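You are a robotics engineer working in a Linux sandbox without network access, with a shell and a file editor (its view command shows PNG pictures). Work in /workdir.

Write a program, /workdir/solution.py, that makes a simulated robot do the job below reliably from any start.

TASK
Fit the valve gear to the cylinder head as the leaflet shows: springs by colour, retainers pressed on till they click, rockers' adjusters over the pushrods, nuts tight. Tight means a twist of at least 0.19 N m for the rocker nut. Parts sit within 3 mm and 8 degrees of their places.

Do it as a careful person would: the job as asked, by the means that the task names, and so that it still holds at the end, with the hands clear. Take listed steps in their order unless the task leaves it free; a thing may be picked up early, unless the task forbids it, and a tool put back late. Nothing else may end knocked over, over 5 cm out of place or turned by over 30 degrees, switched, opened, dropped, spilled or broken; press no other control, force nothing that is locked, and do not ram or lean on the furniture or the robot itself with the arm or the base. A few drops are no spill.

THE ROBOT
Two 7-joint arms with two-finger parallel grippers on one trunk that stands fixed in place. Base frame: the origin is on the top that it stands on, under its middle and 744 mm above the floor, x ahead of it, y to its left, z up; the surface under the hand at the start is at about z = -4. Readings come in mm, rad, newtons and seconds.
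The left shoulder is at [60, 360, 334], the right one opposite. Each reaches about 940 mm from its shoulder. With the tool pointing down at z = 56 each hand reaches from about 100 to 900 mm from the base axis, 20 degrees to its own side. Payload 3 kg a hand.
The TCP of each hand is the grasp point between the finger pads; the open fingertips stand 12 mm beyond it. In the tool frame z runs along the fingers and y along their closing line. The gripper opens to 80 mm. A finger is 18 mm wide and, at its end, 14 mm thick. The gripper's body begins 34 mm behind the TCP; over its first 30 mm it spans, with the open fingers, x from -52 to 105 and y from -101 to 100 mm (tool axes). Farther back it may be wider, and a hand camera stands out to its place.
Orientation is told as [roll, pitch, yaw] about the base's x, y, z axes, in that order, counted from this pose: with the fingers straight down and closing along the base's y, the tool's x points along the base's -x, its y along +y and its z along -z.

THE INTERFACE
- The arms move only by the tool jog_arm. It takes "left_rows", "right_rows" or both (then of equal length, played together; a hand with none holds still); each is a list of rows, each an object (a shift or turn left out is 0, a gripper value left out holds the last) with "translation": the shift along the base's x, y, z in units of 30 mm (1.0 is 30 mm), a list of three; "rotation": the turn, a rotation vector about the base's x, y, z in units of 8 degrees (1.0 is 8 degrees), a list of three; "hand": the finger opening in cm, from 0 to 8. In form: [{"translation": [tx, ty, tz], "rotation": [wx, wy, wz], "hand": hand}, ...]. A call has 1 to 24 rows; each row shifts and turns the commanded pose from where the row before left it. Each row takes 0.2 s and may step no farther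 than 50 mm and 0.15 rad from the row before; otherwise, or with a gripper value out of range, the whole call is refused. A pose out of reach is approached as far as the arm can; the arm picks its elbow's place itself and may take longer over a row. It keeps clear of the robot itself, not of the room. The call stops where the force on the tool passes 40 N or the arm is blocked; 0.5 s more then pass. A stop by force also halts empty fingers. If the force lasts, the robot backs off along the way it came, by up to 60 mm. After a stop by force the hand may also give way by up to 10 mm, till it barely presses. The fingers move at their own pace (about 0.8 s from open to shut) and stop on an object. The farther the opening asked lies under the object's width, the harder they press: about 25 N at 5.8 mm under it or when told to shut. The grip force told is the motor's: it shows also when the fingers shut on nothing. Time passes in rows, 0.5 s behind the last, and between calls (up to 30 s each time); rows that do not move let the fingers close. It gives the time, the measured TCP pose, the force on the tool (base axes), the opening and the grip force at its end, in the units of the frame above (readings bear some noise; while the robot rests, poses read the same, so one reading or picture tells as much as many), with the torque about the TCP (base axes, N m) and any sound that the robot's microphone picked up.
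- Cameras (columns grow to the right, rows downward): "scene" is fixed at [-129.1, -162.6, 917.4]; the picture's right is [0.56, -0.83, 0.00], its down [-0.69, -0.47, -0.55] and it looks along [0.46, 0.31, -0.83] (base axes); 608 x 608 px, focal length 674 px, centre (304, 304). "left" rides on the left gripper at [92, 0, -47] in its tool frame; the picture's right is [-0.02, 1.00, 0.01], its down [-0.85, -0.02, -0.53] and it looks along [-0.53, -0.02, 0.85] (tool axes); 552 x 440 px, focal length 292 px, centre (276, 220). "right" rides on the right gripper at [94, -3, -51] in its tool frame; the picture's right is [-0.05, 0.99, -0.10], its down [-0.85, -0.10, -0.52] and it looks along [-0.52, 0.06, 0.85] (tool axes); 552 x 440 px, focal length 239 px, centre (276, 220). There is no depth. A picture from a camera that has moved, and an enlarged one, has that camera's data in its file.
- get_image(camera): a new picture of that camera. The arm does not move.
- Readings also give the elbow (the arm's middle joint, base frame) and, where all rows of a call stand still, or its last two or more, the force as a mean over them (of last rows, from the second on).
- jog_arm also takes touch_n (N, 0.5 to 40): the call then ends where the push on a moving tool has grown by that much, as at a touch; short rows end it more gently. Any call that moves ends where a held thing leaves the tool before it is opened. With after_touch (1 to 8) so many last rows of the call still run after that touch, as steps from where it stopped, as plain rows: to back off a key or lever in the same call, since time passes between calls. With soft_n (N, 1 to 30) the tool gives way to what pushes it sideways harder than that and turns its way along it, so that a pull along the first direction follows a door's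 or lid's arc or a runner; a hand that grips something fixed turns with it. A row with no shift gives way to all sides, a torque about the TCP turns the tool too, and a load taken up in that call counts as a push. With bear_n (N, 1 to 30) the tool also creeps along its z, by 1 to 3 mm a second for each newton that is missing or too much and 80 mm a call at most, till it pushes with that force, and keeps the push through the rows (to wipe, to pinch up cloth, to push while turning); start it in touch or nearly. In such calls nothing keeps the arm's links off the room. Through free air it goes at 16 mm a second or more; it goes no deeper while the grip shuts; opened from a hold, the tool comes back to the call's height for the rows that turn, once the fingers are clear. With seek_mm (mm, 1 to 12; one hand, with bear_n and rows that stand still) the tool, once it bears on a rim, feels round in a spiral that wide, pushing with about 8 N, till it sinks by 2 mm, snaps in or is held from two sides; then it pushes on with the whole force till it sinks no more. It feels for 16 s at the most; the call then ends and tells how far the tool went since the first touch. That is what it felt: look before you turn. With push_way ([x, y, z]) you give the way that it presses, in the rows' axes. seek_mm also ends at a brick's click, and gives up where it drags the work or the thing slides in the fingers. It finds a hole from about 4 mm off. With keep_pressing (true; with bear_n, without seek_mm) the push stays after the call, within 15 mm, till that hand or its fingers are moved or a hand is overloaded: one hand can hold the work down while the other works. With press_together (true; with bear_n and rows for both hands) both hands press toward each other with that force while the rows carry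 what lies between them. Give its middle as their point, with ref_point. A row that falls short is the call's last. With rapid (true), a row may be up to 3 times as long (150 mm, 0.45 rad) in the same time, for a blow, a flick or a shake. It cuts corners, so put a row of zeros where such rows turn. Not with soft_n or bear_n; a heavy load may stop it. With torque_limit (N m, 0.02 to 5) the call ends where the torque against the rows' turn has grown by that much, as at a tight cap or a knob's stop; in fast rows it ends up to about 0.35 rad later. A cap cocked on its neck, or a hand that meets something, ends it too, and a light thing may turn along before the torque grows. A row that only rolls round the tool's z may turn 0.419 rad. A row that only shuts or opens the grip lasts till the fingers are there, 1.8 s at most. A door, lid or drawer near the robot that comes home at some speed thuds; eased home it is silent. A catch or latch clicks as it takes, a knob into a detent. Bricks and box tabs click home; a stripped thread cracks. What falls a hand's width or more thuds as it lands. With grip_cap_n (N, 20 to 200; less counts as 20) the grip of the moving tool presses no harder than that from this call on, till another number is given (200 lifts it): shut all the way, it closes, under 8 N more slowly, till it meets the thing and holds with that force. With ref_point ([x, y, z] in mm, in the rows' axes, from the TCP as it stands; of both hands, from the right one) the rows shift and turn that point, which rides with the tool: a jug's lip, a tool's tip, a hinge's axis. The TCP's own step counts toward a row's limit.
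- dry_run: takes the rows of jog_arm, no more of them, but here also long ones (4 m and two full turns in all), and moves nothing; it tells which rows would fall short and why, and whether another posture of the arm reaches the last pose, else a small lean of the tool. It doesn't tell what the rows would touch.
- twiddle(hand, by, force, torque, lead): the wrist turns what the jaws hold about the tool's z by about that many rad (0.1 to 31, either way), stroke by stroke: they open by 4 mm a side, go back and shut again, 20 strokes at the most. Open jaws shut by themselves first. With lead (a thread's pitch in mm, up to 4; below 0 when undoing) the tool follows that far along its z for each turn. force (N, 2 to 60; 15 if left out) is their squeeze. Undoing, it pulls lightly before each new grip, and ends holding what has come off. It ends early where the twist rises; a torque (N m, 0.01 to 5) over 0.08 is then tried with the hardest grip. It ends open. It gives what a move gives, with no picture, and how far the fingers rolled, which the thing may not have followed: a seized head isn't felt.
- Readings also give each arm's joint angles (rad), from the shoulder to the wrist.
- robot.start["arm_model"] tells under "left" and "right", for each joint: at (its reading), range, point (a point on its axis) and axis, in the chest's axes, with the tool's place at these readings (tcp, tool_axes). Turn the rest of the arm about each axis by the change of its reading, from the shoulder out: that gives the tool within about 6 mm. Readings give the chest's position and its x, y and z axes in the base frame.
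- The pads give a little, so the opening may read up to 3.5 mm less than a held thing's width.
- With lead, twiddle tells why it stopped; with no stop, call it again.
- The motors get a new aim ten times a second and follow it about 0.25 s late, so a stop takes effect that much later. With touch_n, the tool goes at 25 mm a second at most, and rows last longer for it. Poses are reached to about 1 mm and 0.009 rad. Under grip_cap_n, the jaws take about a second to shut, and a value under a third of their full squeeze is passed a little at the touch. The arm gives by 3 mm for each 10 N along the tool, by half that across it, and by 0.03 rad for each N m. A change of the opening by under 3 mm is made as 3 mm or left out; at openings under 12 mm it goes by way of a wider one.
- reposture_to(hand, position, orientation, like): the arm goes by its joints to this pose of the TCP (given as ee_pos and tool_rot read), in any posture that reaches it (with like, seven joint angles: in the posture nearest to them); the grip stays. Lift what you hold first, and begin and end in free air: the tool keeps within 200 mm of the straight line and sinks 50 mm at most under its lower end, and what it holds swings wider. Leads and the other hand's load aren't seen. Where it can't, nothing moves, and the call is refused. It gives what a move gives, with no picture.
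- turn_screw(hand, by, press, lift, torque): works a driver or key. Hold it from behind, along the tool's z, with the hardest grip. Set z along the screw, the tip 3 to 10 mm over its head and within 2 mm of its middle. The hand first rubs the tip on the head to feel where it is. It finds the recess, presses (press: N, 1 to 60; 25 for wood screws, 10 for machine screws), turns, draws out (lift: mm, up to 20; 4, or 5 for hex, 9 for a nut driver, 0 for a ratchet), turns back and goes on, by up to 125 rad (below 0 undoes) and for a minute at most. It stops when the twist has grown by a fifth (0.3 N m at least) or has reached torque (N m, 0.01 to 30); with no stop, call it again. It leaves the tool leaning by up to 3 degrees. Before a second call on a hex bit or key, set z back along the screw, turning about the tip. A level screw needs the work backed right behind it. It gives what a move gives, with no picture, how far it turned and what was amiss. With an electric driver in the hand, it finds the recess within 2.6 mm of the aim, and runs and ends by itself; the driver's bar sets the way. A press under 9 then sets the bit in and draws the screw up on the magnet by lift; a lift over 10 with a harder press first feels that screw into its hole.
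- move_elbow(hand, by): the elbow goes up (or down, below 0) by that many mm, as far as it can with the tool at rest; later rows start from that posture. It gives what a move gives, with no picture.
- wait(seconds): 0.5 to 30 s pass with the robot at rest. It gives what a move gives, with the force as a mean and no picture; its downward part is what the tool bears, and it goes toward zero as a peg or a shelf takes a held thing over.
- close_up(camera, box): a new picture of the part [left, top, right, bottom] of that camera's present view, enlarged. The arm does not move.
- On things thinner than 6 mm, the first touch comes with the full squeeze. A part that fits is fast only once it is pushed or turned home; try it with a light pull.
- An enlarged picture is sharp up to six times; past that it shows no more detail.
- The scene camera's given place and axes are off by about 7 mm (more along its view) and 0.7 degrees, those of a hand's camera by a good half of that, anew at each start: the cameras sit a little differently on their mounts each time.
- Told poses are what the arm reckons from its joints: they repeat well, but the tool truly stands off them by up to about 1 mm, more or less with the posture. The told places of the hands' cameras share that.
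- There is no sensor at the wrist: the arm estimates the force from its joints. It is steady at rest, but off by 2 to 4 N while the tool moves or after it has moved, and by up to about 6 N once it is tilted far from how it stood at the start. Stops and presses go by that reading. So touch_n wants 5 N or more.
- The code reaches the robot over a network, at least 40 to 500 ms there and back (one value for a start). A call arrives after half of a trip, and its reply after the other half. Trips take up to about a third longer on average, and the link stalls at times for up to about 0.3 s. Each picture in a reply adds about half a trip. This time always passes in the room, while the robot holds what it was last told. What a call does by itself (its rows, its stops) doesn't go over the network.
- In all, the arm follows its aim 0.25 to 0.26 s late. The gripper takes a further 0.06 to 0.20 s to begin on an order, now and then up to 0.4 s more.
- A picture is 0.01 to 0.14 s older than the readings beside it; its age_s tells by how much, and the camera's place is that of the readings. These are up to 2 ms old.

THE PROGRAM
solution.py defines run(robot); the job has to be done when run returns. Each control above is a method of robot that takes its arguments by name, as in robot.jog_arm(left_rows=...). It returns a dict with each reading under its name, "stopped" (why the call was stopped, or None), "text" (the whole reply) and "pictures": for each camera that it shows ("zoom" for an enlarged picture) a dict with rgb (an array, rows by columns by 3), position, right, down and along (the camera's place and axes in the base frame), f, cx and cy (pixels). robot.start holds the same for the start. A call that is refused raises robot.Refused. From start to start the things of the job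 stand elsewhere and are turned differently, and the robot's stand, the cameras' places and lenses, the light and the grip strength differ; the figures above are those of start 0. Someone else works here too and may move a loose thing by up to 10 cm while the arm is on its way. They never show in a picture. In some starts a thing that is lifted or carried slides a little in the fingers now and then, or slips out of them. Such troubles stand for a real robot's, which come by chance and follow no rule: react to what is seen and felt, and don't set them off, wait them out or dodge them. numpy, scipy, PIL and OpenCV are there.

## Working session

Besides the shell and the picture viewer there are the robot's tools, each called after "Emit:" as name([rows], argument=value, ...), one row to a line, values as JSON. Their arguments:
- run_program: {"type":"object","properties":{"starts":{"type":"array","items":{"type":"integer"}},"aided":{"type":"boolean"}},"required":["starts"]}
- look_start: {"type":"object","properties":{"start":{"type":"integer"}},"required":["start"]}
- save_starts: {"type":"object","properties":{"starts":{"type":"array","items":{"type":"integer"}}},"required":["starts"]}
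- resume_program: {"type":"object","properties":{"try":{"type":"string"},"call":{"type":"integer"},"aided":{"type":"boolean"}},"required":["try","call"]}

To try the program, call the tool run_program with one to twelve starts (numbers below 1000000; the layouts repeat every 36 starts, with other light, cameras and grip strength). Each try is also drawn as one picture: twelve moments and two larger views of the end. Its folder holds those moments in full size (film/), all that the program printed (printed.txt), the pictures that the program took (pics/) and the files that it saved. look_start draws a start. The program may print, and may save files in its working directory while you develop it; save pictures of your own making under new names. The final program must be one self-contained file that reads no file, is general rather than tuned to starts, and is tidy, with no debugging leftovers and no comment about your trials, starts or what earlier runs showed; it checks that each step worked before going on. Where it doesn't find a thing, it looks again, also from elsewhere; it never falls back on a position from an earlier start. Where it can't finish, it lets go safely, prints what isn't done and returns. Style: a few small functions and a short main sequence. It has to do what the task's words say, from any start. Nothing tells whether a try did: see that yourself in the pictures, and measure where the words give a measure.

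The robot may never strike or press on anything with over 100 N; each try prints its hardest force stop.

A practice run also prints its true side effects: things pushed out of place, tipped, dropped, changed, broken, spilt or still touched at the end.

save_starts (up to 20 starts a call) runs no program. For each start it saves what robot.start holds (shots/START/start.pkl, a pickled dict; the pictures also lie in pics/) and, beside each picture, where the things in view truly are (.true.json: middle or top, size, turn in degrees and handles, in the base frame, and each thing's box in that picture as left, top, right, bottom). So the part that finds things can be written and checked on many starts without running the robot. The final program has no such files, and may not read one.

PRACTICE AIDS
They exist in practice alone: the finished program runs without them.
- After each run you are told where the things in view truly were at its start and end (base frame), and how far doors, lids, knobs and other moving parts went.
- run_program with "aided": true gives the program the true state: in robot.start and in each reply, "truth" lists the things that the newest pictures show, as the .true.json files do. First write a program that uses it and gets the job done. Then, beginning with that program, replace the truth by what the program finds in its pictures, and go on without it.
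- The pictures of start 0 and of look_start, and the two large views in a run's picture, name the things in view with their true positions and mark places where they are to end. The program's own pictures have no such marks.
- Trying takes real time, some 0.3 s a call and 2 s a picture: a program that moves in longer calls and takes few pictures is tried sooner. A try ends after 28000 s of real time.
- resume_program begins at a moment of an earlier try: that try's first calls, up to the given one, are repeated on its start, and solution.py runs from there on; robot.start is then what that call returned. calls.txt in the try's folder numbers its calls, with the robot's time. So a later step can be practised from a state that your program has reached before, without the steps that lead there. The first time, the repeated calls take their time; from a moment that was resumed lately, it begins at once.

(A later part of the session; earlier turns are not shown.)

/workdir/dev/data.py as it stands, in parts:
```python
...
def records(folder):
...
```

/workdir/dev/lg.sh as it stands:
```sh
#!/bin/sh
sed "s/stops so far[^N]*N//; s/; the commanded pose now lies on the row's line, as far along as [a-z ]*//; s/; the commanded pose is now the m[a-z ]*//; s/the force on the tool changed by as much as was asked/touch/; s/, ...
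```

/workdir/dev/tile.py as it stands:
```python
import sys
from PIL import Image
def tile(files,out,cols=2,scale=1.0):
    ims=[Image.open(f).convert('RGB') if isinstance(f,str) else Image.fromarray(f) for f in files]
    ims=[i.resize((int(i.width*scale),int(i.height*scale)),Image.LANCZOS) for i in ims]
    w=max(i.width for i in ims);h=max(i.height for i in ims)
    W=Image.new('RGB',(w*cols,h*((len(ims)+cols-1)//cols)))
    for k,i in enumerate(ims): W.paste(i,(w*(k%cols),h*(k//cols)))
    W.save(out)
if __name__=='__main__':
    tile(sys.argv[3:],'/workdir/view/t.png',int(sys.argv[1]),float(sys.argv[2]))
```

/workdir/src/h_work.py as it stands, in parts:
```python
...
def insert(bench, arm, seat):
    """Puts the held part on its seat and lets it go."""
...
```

```bash
cd /workdir; for k in 44 48 50 69; do echo "--- $k"; grep -h 'PRINT\|=====\|^cpu' runs/034_start$k/log.txt | cut -c1-150 | sed 's/PRINT Trying again, as//; s/===== //' | uniq -c | sed 's/^ *1 //; s/^ *//' | tr '\n' '|' | cut -c1-2600; echo; done; cat /tmp/r1.txt | cut -c1-200 | grep 'BAD\|EXTRA\| 1[0-9] r'
```

```text
--- 44
red spring 1 call 74 t 137.0|blue spring 2 call 118 t 216.2|blue spring 3 call 151 t 260.7|red spring 4 call 184 t 304.6|retainer 1 call 231 t 375.6|retainer 2 call 272 t 451.3|retainer 3 call 309 t 506.7|retainer 4 call 357 t 581.3|pushrod 1 call 427 t 696.9|pushrod 2 call 487 t 787.7|pushrod 3 call 519 t 832.6|pushrod 4 call 551 t 877.6|rocker 1 call 585 t 920.4|rocker 2 call 623 t 985.5|rocker 3 call 664 t 1050.6|rocker 4 call 697 t 1096.4|nut 1 call 748 t 1177.1|nut 2 call 852 t 1432.1|8  the nut did not come tight.|nut 3 call 1342 t 2247.5|2  the place was out of reach.|the nut did not come tight.|nut 4 call 1512 t 2617.2|cpu 158.050028403|

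--- 48
red spring 1 call 74 t 149.2|blue spring 2 call 109 t 220.2|blue spring 3 call 147 t 280.4|red spring 4 call 184 t 336.0|retainer 1 call 223 t 397.6|retainer 2 call 261 t 467.3|retainer 3 call 307 t 553.7|retainer 4 call 343 t 612.8|the fingers met something.|pushrod 1 call 396 t 706.0|pushrod 2 call 426 t 755.2|pushrod 3 call 458 t 803.3|pushrod 4 call 496 t 867.5|rocker 1 call 530 t 920.2|rocker 2 call 561 t 971.9|rocker 3 call 600 t 1038.5|the fingers met something.|rocker 4 call 679 t 1175.4|the place was out of reach.|the fingers met something.|nut 1 call 822 t 1438.8|3  the nut did not come tight.|nut 2 call 1066 t 1967.2|nut 3 call 1161 t 2225.5|the nut did not come tight.|nut 4 call 1295 t 2563.2|cpu 165.904898927|

--- 50
red spring 1 call 75 t 150.5|blue spring 2 call 144 t 284.9|blue spring 3 call 178 t 332.6|the part slipped out of the fingers.|red spring 4 call 234 t 423.9|retainer 1 call 273 t 483.7|retainer 2 call 346 t 629.4|the grip missed.|retainer 3 call 439 t 801.1|retainer 4 call 510 t 927.8|32  the place was out of reach.|PRINT Stopped, as retainer 4 could not be fitted. Not done: retainer 4, pushrod 1, pushrod 2, pushrod 3, pushrod 4, rocker 1, rocker 2, rocker 3, rock|cpu 166.085480259|

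--- 69
red spring 1 call 74 t 149.6|blue spring 2 call 115 t 224.8|blue spring 3 call 148 t 273.2|red spring 4 call 188 t 343.9|retainer 1 call 229 t 417.1|retainer 2 call 265 t 478.3|retainer 3 call 309 t 555.6|retainer 4 call 346 t 613.6|pushrod 1 call 426 t 764.9|pushrod 2 call 456 t 810.5|pushrod 3 call 488 t 858.4|pushrod 4 call 520 t 906.1|rocker 1 call 554 t 956.0|rocker 2 call 592 t 1023.5|rocker 3 call 627 t 1080.5|rocker 4 call 662 t 1136.1|32  the fingers met something.|PRINT Stopped, as rocker 4 could not be fitted. Not done: rocker 4, nut 1, nut 2, nut 3, nut 4|cpu 184.810448542|

025 36 19 rbbr t36 min 0.51
027 10 20 rbbr t78 min 0.54 EXTRA nut [ 228. -305.   10.] 1.56 0.59
027 2 20 rbbr t136 min 0.43 EXTRA nut [ 287. -269.   11.] 1.51 0.43
027 27 19 rbbr t118 min 0.46 BAD rocker [175.0, -52.0, 8.0] 0 []
028 40 20 rbbr t44 min 0.46 BAD rocker [177.0, -234.0, 8.0] 0 [(16, 0.63)]
028 46 20 rbbr t38 min 0.55 EXTRA nut [ 228. -306.   10.] 1.56 0.60
028 48 20 rbbr t36 min 0.51 EXTRA retainer [306. 216.   9.] 0.31 0.55 EXTRA retainer [319. 275.   9.] 0.20 0.52
028 50 19 rbbr t38 min 0.58 EXTRA retainer [206. 248.  10.] 0.79 0.78
028 52 19 rbbr t43 min 0.49 BAD retainer [138.0, 456.0, -2.0] 0 []
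029 58 20 rbbr t35 min 0.54 BAD rocker [443.0, -456.0, 21.0] 0 [] EXTRA rocker [ 448. -461.   18.] 1.96 0.54
029 59 20 rbbr t36 min 0.47 EXTRA nut [ 325. -542.    7.] 0.00 0.47
029 60 19 rbbr t40 min 0.60 BAD rocker [498.0, -283.0, 16.0] 30 []
030 61 20 rbbr t38 min 0.44 EXTRA nut [ 209. -152.    7.] 0.00 0.44
030 64 20 rbbr t52 min 0.42 EXTRA nut [ 205. -189.   13.] 0.00 0.49 EXTRA nut [ 200. -235.   13.] 0.00 0.42
030 67 20 rbbr t36 min 0.53 EXTRA retainer [307. -40.  15.] 0.23 0.69
030 68 19 rbbr t42 min 0.42 EXTRA nut [166. 386.  13.] 1.90 0.42
```

```bash
cd /workdir; dev/lg.sh 034_start44 | sed -n '/===== nut 1/,/===== nut 3/p' | grep -v TRUE | sed 's/  */ /g' | sed -n '22,150p' | cut -c1-230
```

```text
 #767 jog l t=1215.2 {'touch_n': 7} [254.9, -212.9, 37.4] [0.002, 0.0, -2.362] F[0.2, -0.3, 0.4] Tz0.03 g39.0/0.1
 #768 jog l t=1216.7 {'touch_n': 6} [255.1, -213.0, 31.8] [0.002, 0.0, -2.362] F[0.5, -0.4, 0.1] Tz0.08 g39.0/0.1
 #769 jog l t=1217.8 [255.1, -212.9, 31.6] [0.002, 0.0, -2.362] F[0.2, -0.2, 0.4] Tz0.06 g25.8/29.5
gap 25.8 26.9 26.6 [ 0.01 -0.12 -0.03]
 #770 jog l t=1219.2 [254.7, -213.3, 64.1] [0.002, 0.0, -2.362] F[-0.6, -0.1, -1.7] Tz-0.22 g25.8/29.9
 #771 jog l t=1220.7 [255.0, -212.1, 218.4] [0.0, 0.0, -2.362] F[-0.3, -0.3, -0.2] Tz-0.07 g25.8/30.3
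held [ 0.37 -0.08 -11.01] [ 0.02 -0. 1. ] [0.62 0.62]
ranked 6.4
INSERT nut 1 left [299.88 123.22 142.96]
 #773 rep r t=1221.8 {'position': [289.952, -709.912, 300.024], 'like': [0.5534140495560029, -1.3, -1.4, 2.3909382923806937, -1.3316294260418808, 1.5094510325079509, 0.27851070532968625], 'orientation': [0.0008792402996218029, -0.
 #774 jog l t=1226.0 [299.8, 122.8, 217.9] [0.0, 0.0, -0.066] F[0.6, -1.3, 0.1] Tz-0.05 g25.8/30.2
 #775 dry_run l every row is in reach
 #776 jog l t=1226.8 [299.6, 123.2, 218.4] [0.002, -0.021, -0.068] F[1.2, -1.5, -0.6] Tz-0.12 g25.8/30.7
held [ 0.64 -0.09 -11.24] [ 0.02 -0. 1. ] [0.66 0.66]
head [294.63 40.26 60.26] -1.6383 0.55
 #778 jog l t=1229.7 {'touch_n': 12} [299.7, 123.6, 164.4] [0.002, -0.019, -0.068] F[-0.7, -0.9, -0.8] Tz0.02 g25.8/30.4
held [ 0.45 -0.1 -11.1 ] [ 0.02 -0. 1. ] [0.69 0.69]
head [294.44 40.18 60.39] -1.6408 0.49
 #780 jog l t=1230.9 [299.7, 123.4, 160.2] [0.002, -0.021, -0.068] F[0.7, -0.5, 0.2] Tz0.04 g25.8/30.1
 #781 jog l t=1233.4 {'touch_n': 6} [300.3, 123.3, 149.9] [0.002, -0.021, -0.068] F[0.5, -0.5, 0.8] Tz0.04 g25.8/29.9 stopped in row 10: touch
short [0.74 0.01 6.99]
held [ 0.55 -0.18 -11.57] [ 0.04 -0. 1. ] [0.64 0.64]
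miss [ 0.83 -0.05 6.52] q [ 0.87 -0.26 -0.1 2.93 -0.09 0.46 0.78]
 #783 twi l t=1241.9 {'by': 3.8000000000000003, 'lead': 1.2793409189830016, 'torque': 0.12} [300.0, 123.0, 148.8] [-0.01, 0.023, 2.416] F[0.4, -0.5, 1.3] Tz0.01 g40.5/0.1 fingers rolled: 3.805 strokes: 2
 #784 jog l t=1244.4 [299.9, 123.2, 149.3] [-0.008, -0.028, -0.056] F[-0.4, -0.9, 0.4] Tz0.0 g40.5/0.0
 #785 jog l t=1245.2 {'touch_n': 12} [300.5, 123.1, 144.9] [-0.002, -0.002, -0.073] F[-0.2, 0.1, 0.7] Tz0.01 g40.5/0.1
 #786 twi l t=1255.6 {'by': 3.8000000000000003, 'lead': 1.2793409189830016, 'torque': 0.12} [300.0, 123.2, 144.2] [0.004, 0.001, 2.412] F[-0.6, -1.1, 1.0] Tz-0.02 g41.0/0.0 fingers rolled: 3.805 strokes: 2
 #787 jog l t=1258.5 [299.5, 123.1, 144.6] [-0.005, 0.002, -0.059] F[0.5, -1.8, -0.1] Tz-0.11 g41.0/0.1
 #788 jog l t=1259.2 {'touch_n': 12} [300.9, 123.7, 145.2] [0.0, 0.003, -0.07] F[0.6, -0.7, -0.2] Tz-0.08 g41.0/0.0
 #789 twi l t=1268.5 {'by': 3.8000000000000003, 'lead': 1.2793409189830016, 'torque': 0.12} [299.8, 123.6, 144.8] [0.0, 0.0, 2.41] F[0.4, -1.1, 1.3] Tz-0.03 g41.2/0.0 fingers rolled: 3.805 strokes: 2
 #790 jog l t=1271.2 [299.5, 123.8, 144.8] [0.002, -0.002, -0.054] F[-0.4, -0.7, 0.2] Tz-0.06 g41.2/0.1
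 #791 jog l t=1272.0 {'touch_n': 12} [300.0, 122.7, 145.6] [0.002, -0.002, -0.07] F[-0.4, -0.8, 0.4] Tz-0.1 g41.2/0.1
 #792 twi l t=1282.8 {'by': 3.8000000000000003, 'lead': 1.2793409189830016, 'torque': 0.12} [299.9, 123.4, 144.7] [0.002, 0.002, 2.416] F[0.9, -2.0, -0.8] Tz-0.05 g41.0/0.0 fingers rolled: 3.805 strokes: 2
 #793 jog l t=1285.7 [299.0, 123.6, 144.1] [-0.003, -0.004, -0.063] F[-0.2, -0.2, -0.1] Tz-0.01 g41.0/0.0
 #794 jog l t=1286.4 {'touch_n': 12} [300.4, 122.9, 145.3] [-0.004, -0.003, -0.066] F[-0.7, -0.6, 0.2] Tz-0.18 g41.0/0.0
 #795 twi l t=1296.8 {'by': 3.8000000000000003, 'lead': 1.2793409189830016, 'torque': 0.12} [300.3, 123.4, 144.1] [0.004, 0.0, 2.41] F[-0.1, -1.2, -0.1] Tz-0.11 g40.5/0.1 fingers rolled: 3.805 strokes: 2
 #796 jog l t=1299.6 [300.1, 123.5, 144.1] [-0.005, 0.004, -0.058] F[0.9, -0.5, 0.9] Tz-0.13 g40.5/0.0
 #797 jog l t=1300.4 {'touch_n': 12} [300.2, 123.3, 146.0] [-0.005, 0.003, -0.065] F[0.5, -0.2, 1.2] Tz-0.11 g40.5/0.0
 #798 twi l t=1310.8 {'by': 3.8000000000000003, 'lead': 1.2793409189830016, 'torque': 0.12} [300.4, 123.1, 145.1] [-0.002, -0.002, 2.419] F[0.8, -1.2, 0.5] Tz-0.01 g41.0/0.1 fingers rolled: 3.805 strokes: 2
 #799 jog l t=1313.4 [300.3, 122.4, 145.5] [0.004, -0.002, -0.065] F[0.3, -0.6, 0.4] Tz-0.22 g41.0/0.0
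 #800 jog l t=1314.1 {'touch_n': 12} [300.4, 122.5, 145.0] [0.003, 0.0, -0.068] F[0.5, -0.7, 0.9] Tz-0.1 g41.0/0.1
 #801 twi l t=1324.7 {'by': 3.8000000000000003, 'lead': 1.2793409189830016, 'torque': 0.12} [300.2, 123.3, 144.1] [-0.004, -0.002, 2.416] F[0.3, -0.4, 0.6] Tz-0.08 g41.2/0.0 fingers rolled: 3.805 strokes: 2
 #802 jog l t=1327.4 [300.4, 123.8, 144.1] [0.009, 0.002, -0.061] F[0.4, 0.3, -0.2] Tz-0.09 g41.2/0.1
 #803 jog l t=1328.2 {'touch_n': 12} [299.9, 122.8, 145.5] [0.002, -0.004, -0.068] F[0.7, 0.6, 0.1] Tz-0.16 g41.2/0.1
 #804 twi l t=1338.6 {'by': 3.8000000000000003, 'lead': 1.2793409189830016, 'torque': 0.12} [300.4, 123.2, 144.6] [0.0, 0.001, 2.412] F[-0.6, 0.0, 0.7] Tz0.01 g41.0/0.0 fingers rolled: 3.805 strokes: 2
 #805 jog l t=1341.5 [300.6, 123.6, 144.6] [0.0, 0.0, -0.056] F[1.3, -1.3, -0.3] Tz-0.09 g41.0/0.2
 #806 jog l t=1342.2 {'touch_n': 12} [299.6, 123.1, 145.8] [-0.002, 0.0, -0.068] F[1.0, -0.5, -0.4] Tz-0.13 g41.0/0.1
 #807 twi l t=1359.9 {'by': 3.8000000000000003, 'lead': 1.2793409189830016, 'torque': 0.12} [300.0, 123.0, 144.9] [0.0, 0.0, -2.709] F[0.1, -1.6, 0.3] Tz-0.07 g39.5/0.0 fingers rolled: 3.281 strokes: 3 stopped: the twist at the wr
 #808 jog l t=1361.1 [299.6, 123.7, 166.2] [0.0, 0.0, -2.709] F[-0.1, 0.4, -1.0] Tz-0.14 g39.5/0.1
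 #809 jog l t=1361.8 [299.6, 123.3, 173.6] [0.0, 0.0, -2.709] F[1.4, -0.7, 0.0] Tz-0.19 g39.5/0.1
 #810 jog l t=1366.7 [299.8, 123.4, 173.7] [-0.001, -0.002, -0.07] F[0.1, -0.5, 0.2] Tz-0.08 g39.5/0.0
confirm nut 1 [ 0.23 -0.32 -0.68] [-0. -0.01 1. ] 0.62
 #812 jog l t=1367.5 [299.8, 123.3, 173.7] [-0.001, -0.002, -0.07] F[-0.1, -0.1, 0.0] Tz-0.1 g39.5/0.0
 #813 jog l t=1368.3 [299.8, 123.3, 173.8] [-0.001, -0.002, -0.07] F[-0.3, -0.2, 0.0] Tz-0.1 g39.5/0.0
 #814 jog l t=1370.0 {'touch_n': 12} [300.9, 123.9, 146.2] [-0.001, -0.002, -0.07] F[0.2, -0.7, -0.2] Tz0.02 g39.5/0.1
 #815 twi l t=1381.7 {'by': 3.8000000000000003, 'lead': 1.2793409189830016, 'torque': 0.12} [300.8, 123.4, 146.1] [0.0, -0.003, -0.089] F[0.5, -0.4, 0.6] Tz-0.02 g39.5/0.0 fingers rolled: 0.035 strokes: 2 stopped: the twist at the
 #816 jog l t=1382.6 [300.5, 123.2, 162.5] [0.0, -0.003, -0.089] F[-0.1, -1.6, 0.3] Tz-0.05 g39.5/0.1
 #817 jog l t=1383.6 [300.5, 123.1, 162.6] [0.0, -0.003, -0.089] F[-0.5, -1.6, -0.3] Tz-0.1 g13.5/0.0
 #818 jog l t=1384.3 [300.5, 123.1, 162.5] [0.0, -0.003, -0.072] F[-0.5, -1.0, 0.0] Tz-0.12 g13.5/0.1
 #819 jog l t=1386.6 {'touch_n': 6} [300.8, 123.0, 153.6] [0.0, -0.003, -0.072] F[-0.7, -0.2, 3.6] Tz-0.06 g13.5/0.1 stopped in row 9: touch
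top [ 0.55 -0.13 0.19]
 #820 jog l t=1388.0 {'bear_n': np.float64(22.98058286400408)} [300.8, 123.0, 153.4] [0.0, -0.002, -0.072] F[-5.8, 4.4, 21.5] Tz-0.07 g13.5/0.1
 #821 jog l t=1389.9 {'bear_n': np.float64(22.98058286400408)} [300.3, 122.2, 153.4] [0.0, -0.002, -0.414] F[-5.2, 1.8, 20.5] Tz0.03 g13.5/0.0
 #822 jog l t=1390.7 [300.1, 122.8, 167.9] [0.001, 0.0, -0.421] F[0.2, -0.4, -0.7] Tz-0.11 g13.5/0.0
 #823 jog l t=1391.8 [300.8, 123.6, 162.7] [0.002, 0.002, -0.063] F[-0.6, -1.3, 0.0] Tz-0.08 g13.5/0.1
 #824 jog l t=1394.2 {'touch_n': 6} [300.8, 123.4, 153.6] [0.002, 0.002, -0.066] F[0.0, -0.1, 0.6] Tz-0.06 g13.5/0.1 stopped in row 9: touch
top [0.55 0.27 0.19]
 #825 jog l t=1395.5 {'bear_n': np.float64(22.98058286400408)} [300.9, 123.1, 153.3] [0.0, 0.0, -0.066] F[-6.5, 5.6, 21.6] Tz0.0 g13.0/0.1
 #826 jog l t=1397.5 {'bear_n': np.float64(22.98058286400408)} [300.7, 122.4, 153.5] [0.0, -0.002, -0.41] F[-6.2, 2.1, 22.6] Tz0.14 g13.5/0.0
 #827 jog l t=1398.2 [300.1, 123.0, 167.1] [0.0, 0.0, -0.415] F[0.0, -1.6, -0.2] Tz-0.17 g13.5/0.1
 #828 jog l t=1399.4 [301.4, 123.3, 162.6] [0.0, 0.002, -0.061] F[0.0, -0.4, 0.3] Tz-0.05 g13.5/0.1
 #829 jog l t=1401.7 {'touch_n': 6} [301.4, 123.1, 153.6] [0.0, 0.002, -0.065] F[-1.1, -0.8, 0.6] Tz-0.09 g13.5/0.0 stopped in row 9: touch
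top [ 1.15 -0.03 0.19]
 #830 jog l t=1403.0 {'bear_n': np.float64(22.98058286400408)} [301.5, 122.9, 153.3] [0.0, 0.0, -0.065] F[-6.8, 2.4, 24.0] Tz-0.08 g13.5/0.2
 #831 jog l t=1404.0 {'bear_n': np.float64(22.98058286400408)} [301.5, 122.9, 153.9] [0.0, 0.0, -0.098] F[0.4, -1.5, 1.3] Tz-0.05 g13.5/0.0 stopped in row 3: the force on the tool passed its limit at 40 N (the readings are from af
 #832 jog l t=1404.8 [301.1, 122.8, 175.8] [0.0, -0.002, -0.099] F[0.0, -1.8, -1.1] Tz-0.12 g13.5/0.1 
 #833 jog l t=1405.5 [300.7, 123.8, 162.4] [0.0, 0.0, -0.066] F[-0.1, -1.1, 2.0] Tz-0.06 g13.5/0.0 
 #834 jog l t=1407.9 {'touch_n': 6} [300.7, 123.3, 153.5] [0.0, 0.0, -0.066] F[-0.1, -0.8, 0.9] Tz-0.08 g13.5/0.0 stopped in row 9: touch
top [0.45 0.17 0.09]
 #835 jog l t=1409.3 {'bear_n': np.float64(22.98058286400408)} [300.7, 123.1, 153.3] [0.0, 0.0, -0.066] F[-6.9, 5.0, 25.1] Tz-0.12 g13.5/0.2 
 #836 jog l t=1410.4 {'bear_n': np.float64(22.98058286400408)} [300.7, 122.5, 153.6] [0.0, 0.0, -0.126] F[-1.5, -1.1, 3.9] Tz-0.01 g13.5/0.1 stopped in row 3: the force on the tool passed its limit at 40 N (the readings are from a
 #837 jog l t=1411.1 [300.7, 122.7, 175.0] [0.0, -0.002, -0.126] F[-0.4, -1.1, 0.1] Tz-0.03 g13.5/0.1 
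 #838 jog l t=1411.9 [300.4, 123.0, 163.0] [0.0, 0.0, -0.07] F[-0.2, -0.8, 0.2] Tz-0.05 g13.5/0.0 
 #839 jog l t=1414.2 {'touch_n': 6} [300.6, 123.2, 153.5] [0.002, 0.002, -0.07] F[0.0, -0.6, 0.4] Tz-0.06 g13.5/0.1 stopped in row 9: touch
top [0.35 0.07 0.09]
 #840 jog l t=1415.1 {'bear_n': np.float64(26.26352327314752)} [300.7, 123.0, 153.6] [0.002, 0.002, -0.07] F[-0.2, 0.2, 0.0] Tz-0.09 g13.5/0.0 stopped in row 2: the force on the tool passed its limit at 40 N (the readings are from
 #841 jog l t=1417.0 {'bear_n': np.float64(26.26352327314752)} [300.9, 121.5, 153.4] [0.0, 0.0, -0.417] F[-9.5, 2.0, 26.7] Tz0.01 g13.2/0.0 
 #842 jog l t=1417.8 [300.0, 122.7, 166.5] [0.0, 0.0, -0.421] F[0.3, 0.0, -0.2] Tz-0.2 g13.5/0.1 
 #843 jog l t=1418.9 [301.2, 123.0, 162.9] [0.0, 0.0, -0.063] F[-0.1, -1.0, 0.7] Tz-0.03 g13.5/0.0 
 #844 jog l t=1421.3 {'touch_n': 6} [300.8, 122.9, 153.4] [0.0, 0.0, -0.066] F[0.0, -0.8, 0.2] Tz-0.07 g13.5/0.1 stopped in row 9: touch
top [ 0.55 -0.23 -0.01]
 #845 jog l t=1422.7 {'bear_n': np.float64(26.26352327314752)} [300.9, 122.6, 153.2] [0.0, 0.0, -0.066] F[-7.3, 6.0, 25.1] Tz-0.02 g13.5/0.0 
 #846 jog l t=1424.0 {'bear_n': np.float64(26.26352327314752)} [301.0, 122.0, 153.6] [0.0, 0.002, -0.193] F[-4.2, 3.8, 15.4] Tz-0.05 g13.5/0.0 stopped in row 5: the force on the tool passed its limit at 44 N (the readings are from
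 #847 jog l t=1424.8 [301.2, 122.5, 175.1] [0.0, 0.0, -0.195] F[-1.0, -0.1, 0.7] Tz-0.16 g13.5/0.1 
 #848 jog l t=1425.5 [300.2, 122.4, 162.2] [0.0, 0.002, -0.066] F[0.1, 0.4, 0.6] Tz-0.05 g13.5/0.1 
 #849 jog l t=1427.9 {'touch_n': 6} [300.2, 122.3, 153.6] [0.0, 0.0, -0.07] F[-0.4, -2.3, 1.1] Tz-0.06 g13.5/0.1 stopped in row 9: touch
top [-0.05 -0.83 0.19]
 #850 jog l t=1429.3 {'bear_n': np.float64(26.26352327314752)} [300.4, 121.9, 153.4] [0.0, -0.002, -0.07] F[-4.9, 1.3, 23.2] Tz0.01 g14.0/0.8 
 #851 jog l t=1431.2 {'bear_n': np.float64(26.26352327314752)} [300.0, 121.8, 153.4] [0.0, -0.002, -0.408] F[-9.4, 1.7, 27.6] Tz0.27 g13.5/0.0 
 #852 jog l t=1432.1 [300.3, 122.9, 166.0] [0.0, 0.002, -0.417] F[-0.7, -0.8, 0.1] Tz-0.16 g13.5/0.0 
twists [0.14 0.31 0.07 0.02 0.21 0.11 0.43]
===== nut 2 call 852 t 1432.1
 #853 jog l t=1434.1 [299.7, 123.0, 216.6] [0.001, 0.002, -0.417] F[-0.1, -1.1, -0.6] Tz-0.14 g13.5/0.0 
 #854 jog l t=1434.8 [299.7, 123.1, 218.7] [0.001, 0.002, -0.417] F[0.0, -1.2, -0.2] Tz-0.18 g13.5/0.0 
ranked 11.7
PICK nut 2 left [ 216.54 -133.99 20.69] lean 0.0 hand z [0. 0. 1.] gap 39 held [ 0. 0. -11.47] 0.0
 #855 jog l t=1437.2 [299.7, 123.1, 218.5] [0.001, 0.002, -0.417] F[0.0, -1.0, -0.3] Tz-0.17 g38.5/0.0 
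 #856 rep r t=1438.0 {'position': [289.8912, -709.8672, 300.0944], 'like': [0.5534140495560029, -1.3, -1.4, 2.3909382923806937, -1.3316294260418808, 1.5094510325079509, 0.27851070532968625], 'orientation': [0.0009275821116596222, 
 #857 jog l t=1440.3 [216.8, -133.9, 218.6] [-0.002, -0.002, -1.045] F[0.7, -0.2, 0.1] Tz-0.16 g38.5/0.1 
 #858 rep l t=1441.5 {'position': [216.64143492242854, -133.95101703272536, 218.5134194768418], 'like': [0.9336455991288048, 0.0757384821412155, 0.3305, 2.3053552497590557, -0.03647666073387317, 0.7696469237259823, 0.2433047137368
 #859 rep l t=1443.0 {'position': [216.64143492242854, -133.95101703272536, 218.5134194768418], 'like': [1.2632911982576096, 0.06747696428243098, 0.0, 2.304710499518112, 4.667853225364756e-05, 0.7692938474519646, 0.215609427473780
 #860 dry_run l every row is in reach
 #861 jog l t=1443.8 [216.6, -133.7, 218.3] [-0.003, -0.003, -1.044] F[-0.6, -0.5, -0.9] Tz-0.04 g38.5/0.0 
recheck nut [ 216.54 -133.99 20.69] [ 216.13 -133.85 20.09] 0.0 0.64
 #863 jog l t=1450.8 {'touch_n': 12} [216.5, -133.7, 64.0] [-0.002, 0.005, -1.053] F[-1.0, 0.0, 0.9] Tz-0.03 g38.5/0.0 
near [ 216.14 -133.94 20.4 ] 0.0 0.64 0.68 q [ 1.22 0.41 0.04 2.32 -0.03 0.41 0.23]
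 #865 jog l t=1451.9 [216.6, -134.0, 55.6] [0.003, -0.002, -1.047] F[0.8, -0.7, 0.7] Tz-0.03 g38.5/0.1 
 #866 jog l t=1453.5 {'touch_n': 7} [216.2, -134.3, 37.1] [0.003, -0.002, -1.047] F[-0.6, -1.4, -0.2] Tz0.04 g38.5/0.0 
 #867 jog l t=1454.8 {'touch_n': 6} [216.3, -134.3, 31.7] [0.003, -0.002, -1.047] F[-0.7, -1.6, 0.9] Tz-0.16 g38.5/0.1 
 #868 jog l t=1455.8 [216.2, -134.3, 31.8] [0.003, -0.002, -1.047] F[-0.5, -1.7, 0.9] Tz-0.16 g25.5/30.7 
gap 25.5 26.9 26.8 [ 0.06 -0.36 -0.07]
 #869 jog l t=1457.1 [216.1, -133.3, 63.5] [0.003, -0.002, -1.047] F[-0.5, -1.4, 0.1] Tz-0.11 g25.5/30.6 
 #870 jog l t=1458.7 [216.2, -133.6, 218.6] [0.003, 0.0, -1.045] F[0.5, -0.7, -0.9] Tz-0.04 g25.5/29.5 
held [ 0.01 -0.11 -11.31] [ 0.02 -0. 1. ] [0.62 0.62]
ranked 5.8
INSERT nut 2 left [296.19 67.96 143.13]
 #872 rep r t=1459.8 {'position': [289.85472000000004, -709.84032, 300.13664], 'like': [0.5534140495560029, -1.3, -1.4, 2.3909382923806937, -1.3316294260418808, 1.5094510325079509, 0.27851070532968625], 'orientation': [0.000956562
 #873 jog l t=1461.9 [296.1, 67.9, 218.1] [-0.002, 0.005, -0.075] F[-0.9, -1.6, 0.6] Tz-0.08 g25.5/30.0 
 #874 dry_run l every row is in reach
```

```bash
cd /workdir; cat > /tmp/a.py <<'EOF'
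import sys; sys.path.insert(0,'/workdir/dev')
from data import *
import re
for f in sorted(glob.glob('/workdir/runs/*/replies.pkl')):
    f=f.split('/')[-2]
    if f[:3]>'030': continue
    try: R=records(f)
    except Exception as e: continue
    for n,name,kw,o in R:
        if name=='twiddle' and o.get('stopped'): print(f,n,{k:round(v,2) for k,v in kw.items() if k!='hand'},o.get('fingers rolled'),o.get('strokes'),o['stopped'][:170])
EOF
python3 /tmp/a.py | cut -c1-280 | head -40; ls runs | sed 's/_start.*//' | uniq | tr '\n' ' '
```

```text
019_start0 76 {'by': 3, 'lead': 1.25, 'torque': 0.22, 'force': 60} 0.017 2 the twist at the wrist rose to the torque asked for
019_start0 78 {'by': 3, 'lead': 0.1, 'torque': 0.22} 1.065 4 the twist at the wrist rose to the torque asked for
022_start0 573 {'by': 3, 'torque': 0.05} 1.065 3 the twist at the wrist rose to the torque asked for
022_start0 583 {'by': 3, 'torque': 0.1} 0.733 2 the twist at the wrist rose to the torque asked for
022_start0 593 {'by': 3, 'torque': 0.1} 0.733 2 the twist at the wrist rose to the torque asked for
022_start0 603 {'by': 3, 'torque': 0.14} 0.733 2 the twist at the wrist rose to the torque asked for
022_start0 613 {'by': 3, 'torque': 0.14} 0.733 2 the twist at the wrist rose to the torque asked for
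022_start0 623 {'by': 3, 'torque': 0.17} 0.855 2 the twist at the wrist rose to the torque asked for
023_start0 2 {'by': 3, 'torque': 0.12, 'lead': 1.2} 0.559 2 the twist at the wrist rose to the torque asked for
025_start36 317 {'by': 4.0, 'lead': 1.12, 'torque': 0.12} 1.536 3 the twist at the wrist rose to the torque asked for
025_start38 355 {'by': 3.8, 'lead': 1.2, 'torque': 0.12} 3.316 3 the twist at the wrist rose to the torque asked for
025_start39 270 {'by': 4.6, 'lead': 1.19, 'torque': 0.12} 1.239 3 the twist at the wrist rose to the torque asked for
004 005 006 007 008 009 010 011 012 013 014 015 016 017 018 019 020 021 022 023 024 025 026 027 028 029 030 031 032 033 034 
```

```bash
cd /workdir; for k in 44 48; do grep -h 'twists\|===== nut' runs/034_start$k/log.txt; done; dev/lg.sh 034_start44 | sed -n '/===== nut 2/,/===== nut 3/p' | grep "bear_n\|twi.*stopped" | sed 's/  */ /g; s/{.bear_n.: np.float64(\(....\)[0-9]*)}/\1/; s/the force on the tool passed its limit//; s/(the readings.*//; s/{.by.*}//' | sed -n '1,24p' | cut -c1-200
```

```text
===== nut 1 call 748 t 1177.1
twists [0.14 0.31 0.07 0.02 0.21 0.11 0.43]
===== nut 2 call 852 t 1432.1
twists [0.07 0.1  0.03 0.03 0.27 0.25 0.24]
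===== nut 3 call 1342 t 2247.5
twists [0.34 0.24 0.19]
===== nut 4 call 1512 t 2617.2
twists [0.32 0.17 0.13 0.23 0.28 0.14 0.21 0.37]
===== nut 1 call 822 t 1438.8
twists [0.16 0.3  0.11 0.32]
===== nut 2 call 1066 t 1967.2
twists [0.15 0.25 0.22 0.24]
===== nut 3 call 1161 t 2225.5
twists [0.19 0.3  0.26]
===== nut 4 call 1295 t 2563.2
twists [0.35 0.21 0.37]
 #906 twi l t=1595.1  [297.2, 67.6, 145.0] [0.0, -0.003, -0.982] F[0.3, -0.4, 1.8] Tz-0.07 g40.5/0.0 fingers rolled: 1.518 strokes: 3 stopped: the twist at the wrist rose to the torque asked for
 #914 twi l t=1615.0  [297.3, 67.8, 144.5] [0.0, 0.004, -0.093] F[-0.2, -0.8, 0.3] Tz-0.01 g41.0/0.1 fingers rolled: 0.017 strokes: 2 stopped: the twist at the wrist rose to the torque asked for
 #919 jog l t=1621.2 22.9 [297.5, 67.4, 153.5] [0.0, 0.001, -0.066] F[-7.1, 5.7, 23.3] Tz-0.1 g13.2/0.5 
 #920 jog l t=1623.2 22.9 [297.1, 66.3, 153.7] [0.0, 0.0, -0.339] F[0.8, -1.2, 1.2] Tz-0.1 g13.0/0.0 stopped in row 7:  at 55 N 
 #924 jog l t=1628.8 22.9 [297.5, 66.4, 153.3] [0.0, 0.0, -0.07] F[-4.7, 3.3, 24.0] Tz0.0 g13.0/0.0 
 #925 jog l t=1629.9 22.9 [297.7, 66.1, 153.8] [0.0, 0.0, -0.147] F[-0.2, -1.3, 0.9] Tz-0.04 g13.0/0.0 stopped in row 3:  at 40 N 
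 #929 jog l t=1635.2 22.9 [297.0, 66.6, 153.2] [0.0, -0.002, -0.071] F[-4.3, 2.7, 23.0] Tz-0.04 g13.0/0.1 
 #930 jog l t=1636.1 22.9 [296.9, 66.5, 153.4] [0.0, 0.0, -0.082] F[-0.7, 0.7, 3.6] Tz-0.12 g13.0/0.1 stopped in row 2:  at 40 N 
 #934 jog l t=1641.3 22.9 [297.0, 67.5, 153.3] [0.0, -0.002, -0.074] F[-7.0, 5.9, 22.7] Tz-0.03 g13.0/0.2 
 #935 jog l t=1643.2 22.9 [297.1, 66.5, 153.3] [0.0, 0.0, -0.412] F[-7.1, 1.8, 23.0] Tz0.08 g13.0/0.0 
 #939 jog l t=1648.9 26.2 [297.2, 66.4, 153.3] [0.0, -0.002, -0.072] F[-8.9, 3.4, 26.4] Tz-0.04 g13.5/1.1 
 #940 jog l t=1649.8 26.2 [297.3, 66.2, 153.7] [0.002, 0.0, -0.098] F[-5.3, 4.2, 13.6] Tz-0.01 g13.0/0.1 stopped in row 3:  at 45 N 
 #944 jog l t=1655.1 26.2 [297.5, 66.1, 153.5] [0.0, 0.0, -0.073] F[-7.2, 5.8, 24.3] Tz-0.05 g13.0/0.1 
 #945 jog l t=1656.0 26.2 [297.3, 65.8, 153.7] [0.0, 0.002, -0.089] F[0.2, -1.1, 1.2] Tz-0.1 g13.0/0.0 stopped in row 2:  at 40 N 
 #949 jog l t=1661.2 26.2 [297.3, 66.2, 153.4] [0.0, 0.0, -0.072] F[-7.3, 4.3, 25.9] Tz-0.03 g13.0/0.2 
 #950 jog l t=1663.3 26.2 [296.9, 65.6, 153.5] [0.0, 0.002, -0.379] F[-0.5, -1.4, -0.1] Tz0.07 g13.0/0.1 stopped in row 7:  at 53 N 
 #954 jog l t=1668.7 26.2 [297.6, 66.2, 153.3] [0.0, 0.0, -0.073] F[-5.3, 5.2, 26.1] Tz-0.02 g12.5/0.1 
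 #955 jog l t=1670.1 26.2 [297.2, 65.1, 153.7] [0.0, 0.0, -0.208] F[0.0, -1.5, -0.1] Tz-0.13 g13.0/0.1 stopped in row 5:  at 40 N 
 #962 twi l t=1688.0  [297.4, 67.3, 145.1] [0.0, 0.0, -0.297] F[0.0, -1.1, 1.1] Tz-0.11 g40.8/0.1 fingers rolled: 0.192 strokes: 2 stopped: the twist at the wrist rose to the torque asked for
 #967 jog l t=1694.5 22.9 [297.4, 67.2, 153.3] [0.0, 0.0, -0.077] F[-6.3, 5.5, 23.5] Tz-0.09 g12.8/0.5 
 #968 jog l t=1695.5 22.9 [297.4, 66.8, 153.5] [0.0, 0.002, -0.106] F[0.8, -1.3, 3.1] Tz-0.06 g12.8/0.0 stopped in row 3:  at 40 N 
 #972 jog l t=1700.3 22.9 [297.1, 66.5, 153.6] [0.0, 0.0, -0.072] F[-0.9, -0.2, 1.1] Tz-0.1 g12.8/0.1 stopped in row 2:  at 40 N 
 #973 jog l t=1701.3 22.9 [297.0, 66.4, 153.6] [0.0, 0.002, -0.112] F[-0.2, -0.8, 0.0] Tz-0.01 g12.8/0.1 stopped in row 3:  at 40 N 
 #977 jog l t=1706.5 22.9 [297.5, 67.2, 153.5] [0.0, 0.0, -0.073] F[-5.5, 2.0, 21.1] Tz0.05 g12.8/0.9 
```

```bash
cd /workdir; ls -la --time-style=+%H:%M dev/e*.py | awk '{print $6,$7}' | sort | tr '\n' ' '; echo; for r in 019 020 021 022; do ls runs/${r}_start0 | tr '\n' ' '; echo; wc -l runs/${r}_start0/printed.txt; done; cat dev/e13.py | head -60; cut -c1-170 runs/022_start0/printed.txt | head -60
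```

```text
17:00 dev/e1.py 17:05 dev/e2.py 17:07 dev/e3.py 17:09 dev/e4.py 17:12 dev/e5.py 17:18 dev/e6.py 17:32 dev/e7.py 17:42 dev/e8.py 18:22 dev/e9.py 18:40 dev/e10.py 18:46 dev/e11.py 19:01 dev/e10h.py 19:49 dev/e12.py 19:54 dev/e13.py 21:59 dev/ed.py 
calls.txt film film.png log.txt pics printed.txt replies.pkl solution.py 
0 runs/019_start0/printed.txt
calls.txt film film.png log.txt pics printed.txt replies.pkl solution.py 
0 runs/020_start0/printed.txt
calls.txt film film.png log.txt pics printed.txt replies.pkl solution.py 
20 runs/021_start0/printed.txt
calls.txt film film.png log.txt pics printed.txt replies.pkl solution.py 
0 runs/022_start0/printed.txt
def run(robot):
    import pickle,time
    b=Bench(robot)
    for a in b.arms:
        p=a.pose; a.follow([shifted(z=max(330-p[2,3],0))@p,shifted(min(450-p[0,3],0),0,max(330-p[2,3],0))@p])
    b.take_stock=lambda views: None
    b.measure(0)
    pickle.dump(dict(head=b.head,scale=b.scale,**{a.side:(a.mount,a.gain) for a in b.arms}),open('cal.pkl','wb'))
    log([t for t in robot.start['truth'] if t['name']=='cylinder head'])
```

```bash
cd /workdir; for r in 019 020 021 022; do echo "--- $r"; grep -v '^  #' runs/${r}_start0/log.txt | cut -c1-200 | tail -22; done; cut -c1-200 runs/021_start0/printed.txt; awk '/^def run/{c++} c==1' runs/022_start0/solution.py | head -40
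```

```text
--- 019
     NUT [([304.0, 198.0, 62.0], -93.0, 0, [7.0, 116.0]), ([298.0, 125.0, 117.0], 161.0, 0, [108.0, 125.0])]
     NUT [([304.0, 198.0, 62.0], -93.0, 0, [7.0, 116.0]), ([298.0, 126.0, 117.0], 160.0, 0, [108.0, 125.0])]
     NUT [([304.0, 198.0, 62.0], -93.0, 0, [7.0, 116.0]), ([298.0, 125.0, 116.0], 45.0, 0, [108.0, 125.0])]
     NUT [([304.0, 198.0, 62.0], -93.0, 0, [7.0, 116.0]), ([298.0, 125.0, 116.0], -69.0, 0, [108.0, 124.0])]
     NUT [([304.0, 198.0, 62.0], -93.0, 0, [7.0, 116.0]), ([298.0, 125.0, 116.0], -69.0, 0, [108.0, 124.0])]
     NUT [([304.0, 198.0, 62.0], -93.0, 0, [7.0, 116.0]), ([298.0, 125.0, 116.0], 176.0, 0, [107.0, 124.0])]
     NUT [([304.0, 198.0, 62.0], -93.0, 0, [7.0, 116.0]), ([298.0, 125.0, 115.0], 62.0, 0, [107.0, 124.0])]
     NUT [([304.0, 198.0, 62.0], -93.0, 0, [7.0, 116.0]), ([298.0, 125.0, 115.0], 61.0, 0, [107.0, 124.0])]
     NUT [([304.0, 198.0, 62.0], -93.0, 0, [7.0, 116.0]), ([298.0, 125.0, 115.0], -53.0, 0, [106.0, 123.0])]
     NUT [([304.0, 198.0, 62.0], -93.0, 0, [7.0, 116.0]), ([298.0, 125.0, 114.0], -168.0, 0, [106.0, 123.0])]
     NUT [([304.0, 198.0, 62.0], -93.0, 0, [7.0, 116.0]), ([298.0, 125.0, 114.0], -168.0, 0, [106.0, 123.0])]
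     NUT [([304.0, 198.0, 62.0], -93.0, 0, [7.0, 116.0]), ([298.0, 125.0, 114.0], 77.0, 0, [106.0, 122.0])]
     NUT [([304.0, 198.0, 62.0], -93.0, 0, [7.0, 116.0]), ([298.0, 125.0, 114.0], -38.0, 0, [105.0, 122.0])]
     NUT [([304.0, 198.0, 62.0], -93.0, 0, [7.0, 116.0]), ([298.0, 126.0, 114.0], -36.0, 0, [105.0, 122.0])]
     NUT [([304.0, 198.0, 62.0], -93.0, 0, [7.0, 116.0]), ([298.0, 126.0, 113.0], -150.0, 0, [105.0, 122.0])]
     NUT [([303.0, 198.0, 62.0], -93.0, 0, [7.0, 116.0]), ([298.0, 126.0, 113.0], 99.0, 0, [105.0, 121.0])]
     NUT [([303.0, 198.0, 62.0], -93.0, 0, [7.0, 116.0]), ([298.0, 126.0, 113.0], 101.0, 0, [105.0, 121.0])]
     NUT [([303.0, 198.0, 61.0], -93.0, 0, [7.0, 116.0]), ([298.0, 125.0, 113.0], 12.0, 0, [104.0, 121.0])]
     NUT [([303.0, 198.0, 61.0], -93.0, 0, [7.0, 115.0]), ([298.0, 125.0, 113.0], 10.0, 0, [104.0, 121.0])]
     NUT [([303.0, 198.0, 62.0], -93.0, 0, [7.0, 116.0]), ([298.0, 125.0, 113.0], 11.0, 0, [104.0, 121.0])]
     NUT [([303.0, 198.0, 62.0], -93.0, 0, [7.0, 116.0]), ([298.0, 125.0, 113.0], 10.0, 0, [104.0, 121.0])]
cpu 0.97506598
--- 020
     NUT [([303.0, 198.0, 62.0], -93.0, 0, [7.0, 116.0]), ([298.0, 126.0, 113.0], 79.0, 0, [105.0, 121.0])]
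     NUT [([303.0, 198.0, 62.0], -93.0, 0, [7.0, 116.0]), ([298.0, 126.0, 113.0], 71.0, 0, [105.0, 121.0])]
     NUT [([303.0, 198.0, 62.0], -93.0, 0, [7.0, 116.0]), ([298.0, 126.0, 113.0], 62.0, 0, [104.0, 121.0])]
     NUT [([303.0, 198.0, 62.0], -93.0, 0, [7.0, 116.0]), ([298.0, 126.0, 113.0], 53.0, 0, [104.0, 121.0])]
     NUT [([303.0, 198.0, 62.0], -93.0, 0, [7.0, 116.0]), ([298.0, 126.0, 113.0], 44.0, 0, [104.0, 121.0])]
     NUT [([303.0, 198.0, 62.0], -93.0, 0, [7.0, 116.0]), ([298.0, 126.0, 113.0], 36.0, 0, [104.0, 121.0])]
     NUT [([303.0, 198.0, 62.0], -93.0, 0, [7.0, 116.0]), ([298.0, 126.0, 113.0], 27.0, 0, [104.0, 121.0])]
     NUT [([303.0, 198.0, 62.0], -93.0, 0, [7.0, 116.0]), ([298.0, 126.0, 113.0], 21.0, 0, [104.0, 121.0])]
     NUT [([303.0, 198.0, 62.0], -93.0, 0, [7.0, 116.0]), ([298.0, 126.0, 113.0], 19.0, 0, [104.0, 121.0])]
     NUT [([303.0, 198.0, 62.0], -93.0, 0, [7.0, 116.0]), ([298.0, 126.0, 113.0], 19.0, 0, [104.0, 121.0])]
     NUT [([303.0, 198.0, 62.0], -93.0, 0, [7.0, 116.0]), ([298.0, 126.0, 113.0], 17.0, 0, [104.0, 121.0])]
     NUT [([303.0, 198.0, 62.0], -93.0, 0, [7.0, 116.0]), ([298.0, 126.0, 113.0], 14.0, 0, [104.0, 121.0])]
     NUT [([303.0, 198.0, 62.0], -93.0, 0, [7.0, 116.0]), ([298.0, 126.0, 113.0], 14.0, 0, [104.0, 121.0])]
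     NUT [([303.0, 198.0, 62.0], -93.0, 0, [7.0, 116.0]), ([298.0, 126.0, 113.0], 14.0, 0, [104.0, 121.0])]
     NUT [([303.0, 198.0, 62.0], -93.0, 0, [7.0, 116.0]), ([298.0, 126.0, 113.0], 14.0, 0, [104.0, 121.0])]
     NUT [([303.0, 198.0, 62.0], -93.0, 0, [7.0, 116.0]), ([298.0, 126.0, 113.0], 14.0, 0, [104.0, 121.0])]
     NUT [([303.0, 198.0, 62.0], -93.0, 0, [7.0, 116.0]), ([298.0, 126.0, 113.0], 13.0, 0, [104.0, 121.0])]
     NUT [([303.0, 198.0, 62.0], -93.0, 0, [7.0, 116.0]), ([298.0, 126.0, 113.0], 13.0, 0, [104.0, 121.0])]
     NUT [([303.0, 198.0, 62.0], -93.0, 0, [7.0, 116.0]), ([298.0, 126.0, 113.0], 13.0, 0, [104.0, 121.0])]
     NUT [([303.0, 198.0, 61.0], -93.0, 0, [7.0, 116.0]), ([298.0, 126.0, 113.0], 12.0, 0, [104.0, 121.0])]
free
cpu 0.88576299
--- 021
     NUT [([303.0, 199.0, 62.0], -93.0, 0, [7.0, 116.0]), ([298.0, 126.0, 113.0], -4.0, 0, [104.0, 121.0])]
TOP 19
     NUT [([303.0, 199.0, 61.0], -93.0, 0, [7.0, 115.0]), ([298.0, 126.0, 112.0], -6.0, 0, [104.0, 121.0])]
     NUT [([303.0, 199.0, 61.0], -93.0, 0, [7.0, 115.0]), ([298.0, 126.0, 112.0], -8.0, 0, [104.0, 121.0])]
     NUT [([303.0, 199.0, 61.0], -93.0, 0, [7.0, 115.0]), ([298.0, 127.0, 112.0], -8.0, 0, [104.0, 121.0])]
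Traceback (most recent call last):
  File "solution.py", line 645, in run
    _real_run(_Rec(robot))
    ~~~~~~~~~^^^^^^^^^^^^^
  File "solution.py", line 604, in run
    loosen()
    ~~~~~~^^
  File "solution.py", line 599, in loosen
    R.open(31); go(1.0); R.open(0); roll(R,-1.5,4); R.open(31); log('loosened'); nut(R)
                ~~^^^^^
  File "solution.py", line 597, in go
    R.follow([at(yaw_of(R.pose),150)]); R.open(gap); R.follow([at(yaw,150)]); R.follow([at(yaw,z+3)],10); R.follow([at(yaw,z)])
    ~~~~~~~~^^^^^^^^^^^^^^^^^^^^^^^^^^
  File "solution.py", line 549, in follow
    raise Trouble(f"the {self.side} arm fell short")
<run_path>.Trouble: the right arm fell short

--- 022
S 19 -1 76.4260806508326 0.16
S 19 -1 82.38484172019318 0.15
S 19 -1 88.11470615066158 0.16
TW 0.05 30.0 the twist at the wrist rose to the torque asked for 1.065 3
TW back 80.0
TW 0.1 23.0 the twist at the wrist rose to the torque asked for 0.733 2
TW back 80.0
TW 0.1 21.0 the twist at the wrist rose to the torque asked for 0.733 2
TW back 72.0
TW 0.14 17.0 the twist at the wrist rose to the torque asked for 0.733 2
TW back 76.0
TW 0.14 21.0 the twist at the wrist rose to the torque asked for 0.733 2
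TW back 73.0
TW 0.17 17.0 the twist at the wrist rose to the torque asked for 0.855 2
TW back 76.0
TW 0.17 16.0 None 3.002 2
TW back 77.0
TW 0.2 15.0 None 3.002 2
TW back 78.0
TW 0.2 16.0 None 3.002 2
TW back 77.0
cpu 3.197840169
Traceback (most recent call last):
  File "solution.py", line 645, in run
    _real_run(_Rec(robot))
    ~~~~~~~~~^^^^^^^^^^^^^
  File "solution.py", line 604, in run
    loosen()
    ~~~~~~^^
  File "solution.py", line 599, in loosen
    R.open(31); go(1.0); R.open(0); roll(R,-1.5,4); R.open(31); log('loosened'); nut(R)
                ~~^^^^^
  File "solution.py", line 597, in go
    R.follow([at(yaw_of(R.pose),150)]); R.open(gap); R.follow([at(yaw,150)]); R.follow([at(yaw,z+3)],10); R.follow([at(yaw,z)])
    ~~~~~~~~^^^^^^^^^^^^^^^^^^^^^^^^^^
  File "solution.py", line 549, in follow
    raise Trouble(f"the {self.side} arm fell short")
<run_path>.Trouble: the right arm fell short
def run(robot):
    L,R=[Arm(robot,s) for s in ('left','right')]
    def at(yaw,z=124.6): return frame((298.4,125.6,z),(0,0,yaw))
    for c in range(20):
        R.open(31); R.follow([at(3.7-c*.15)]); R.follow([at(3.7-c*.15)]); R.open(0); y=nyaw(R); w=yaw_of(R.pose)
        def now(): return y+np.degrees((yaw_of(R.pose)-w+np.pi)%(2*np.pi)-np.pi)
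        while now()>27:
            roll(R,.1,1); log('S',c,1,now(),R.reply['right_torque'][2])
        log('CHECK',now(),nyaw(R))
        while now()<85:
            roll(R,-.1,1); log('S',c,-1,now(),R.reply['right_torque'][2])
    for tq in (.05,.1,.1,.14,.14,.17,.17,.2,.2):
        R.open(31); R.follow([at(2.5)]); R.follow([at(2.5)])
        R.reply=robot.twiddle(hand='right',by=3,torque=tq); R.aim=R.pose; y=nyaw(R); log('TW',tq,y,R.reply['stopped'],R.reply['fingers rolled'],R.reply['strokes'])
        R.follow([at(yaw_of(R.pose))]); R.follow([at(1.)]); R.open(0); roll(R,-np.radians(80-y),4); log('TW back',nyaw(R))


# ======== dev recorder (not part of the final program)
import pickle as _pk, time as _tm, traceback as _tb, builtins as _bi
_real_run = run
_LOG = None
def log(*a):
    if _LOG: _bi.print(*a, file=_LOG, flush=True)
class _Rec:
    def __init__(s, robot):
        s._r = robot; s.start = robot.start; s.Refused = robot.Refused; s.n = 0
        s.f = open('replies.pkl', 'wb'); s.save('start', {}, robot.start)
    def save(s, name, k, o):
        d = dict(o); d['pictures'] = {c: {a: b for a, b in p.items() if a != 'rgb'} for c, p in (o.get('pictures') or {}).items()}
        _pk.dump((s.n, name, k, d), s.f); s.f.flush()
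    def __getattr__(s, name):
        def call(**k):
            try:
                o = getattr(s._r, name)(**k)
            except s._r.Refused as e:
                s.n += 1; s.save(name, k, {'refused': str(e)}); log(f'  #{s.n} {name} REFUSED {e}'); raise
            s.n += 1; s.save(name, k, o)
            h = k.get('hand') or k.get('camera') or ('left' if 'left_rows' in k else 'right')
            extra = [l[:150] for l in o['text'].split('\n') if not l.startswith(('left_', 'right_', 'chest', 'time_s', 'left joints', 'right joints'))]
            kk = {a: b for a, b in k.items() if not a.endswith('_rows') and a not in ('hand', 'camera')}
```

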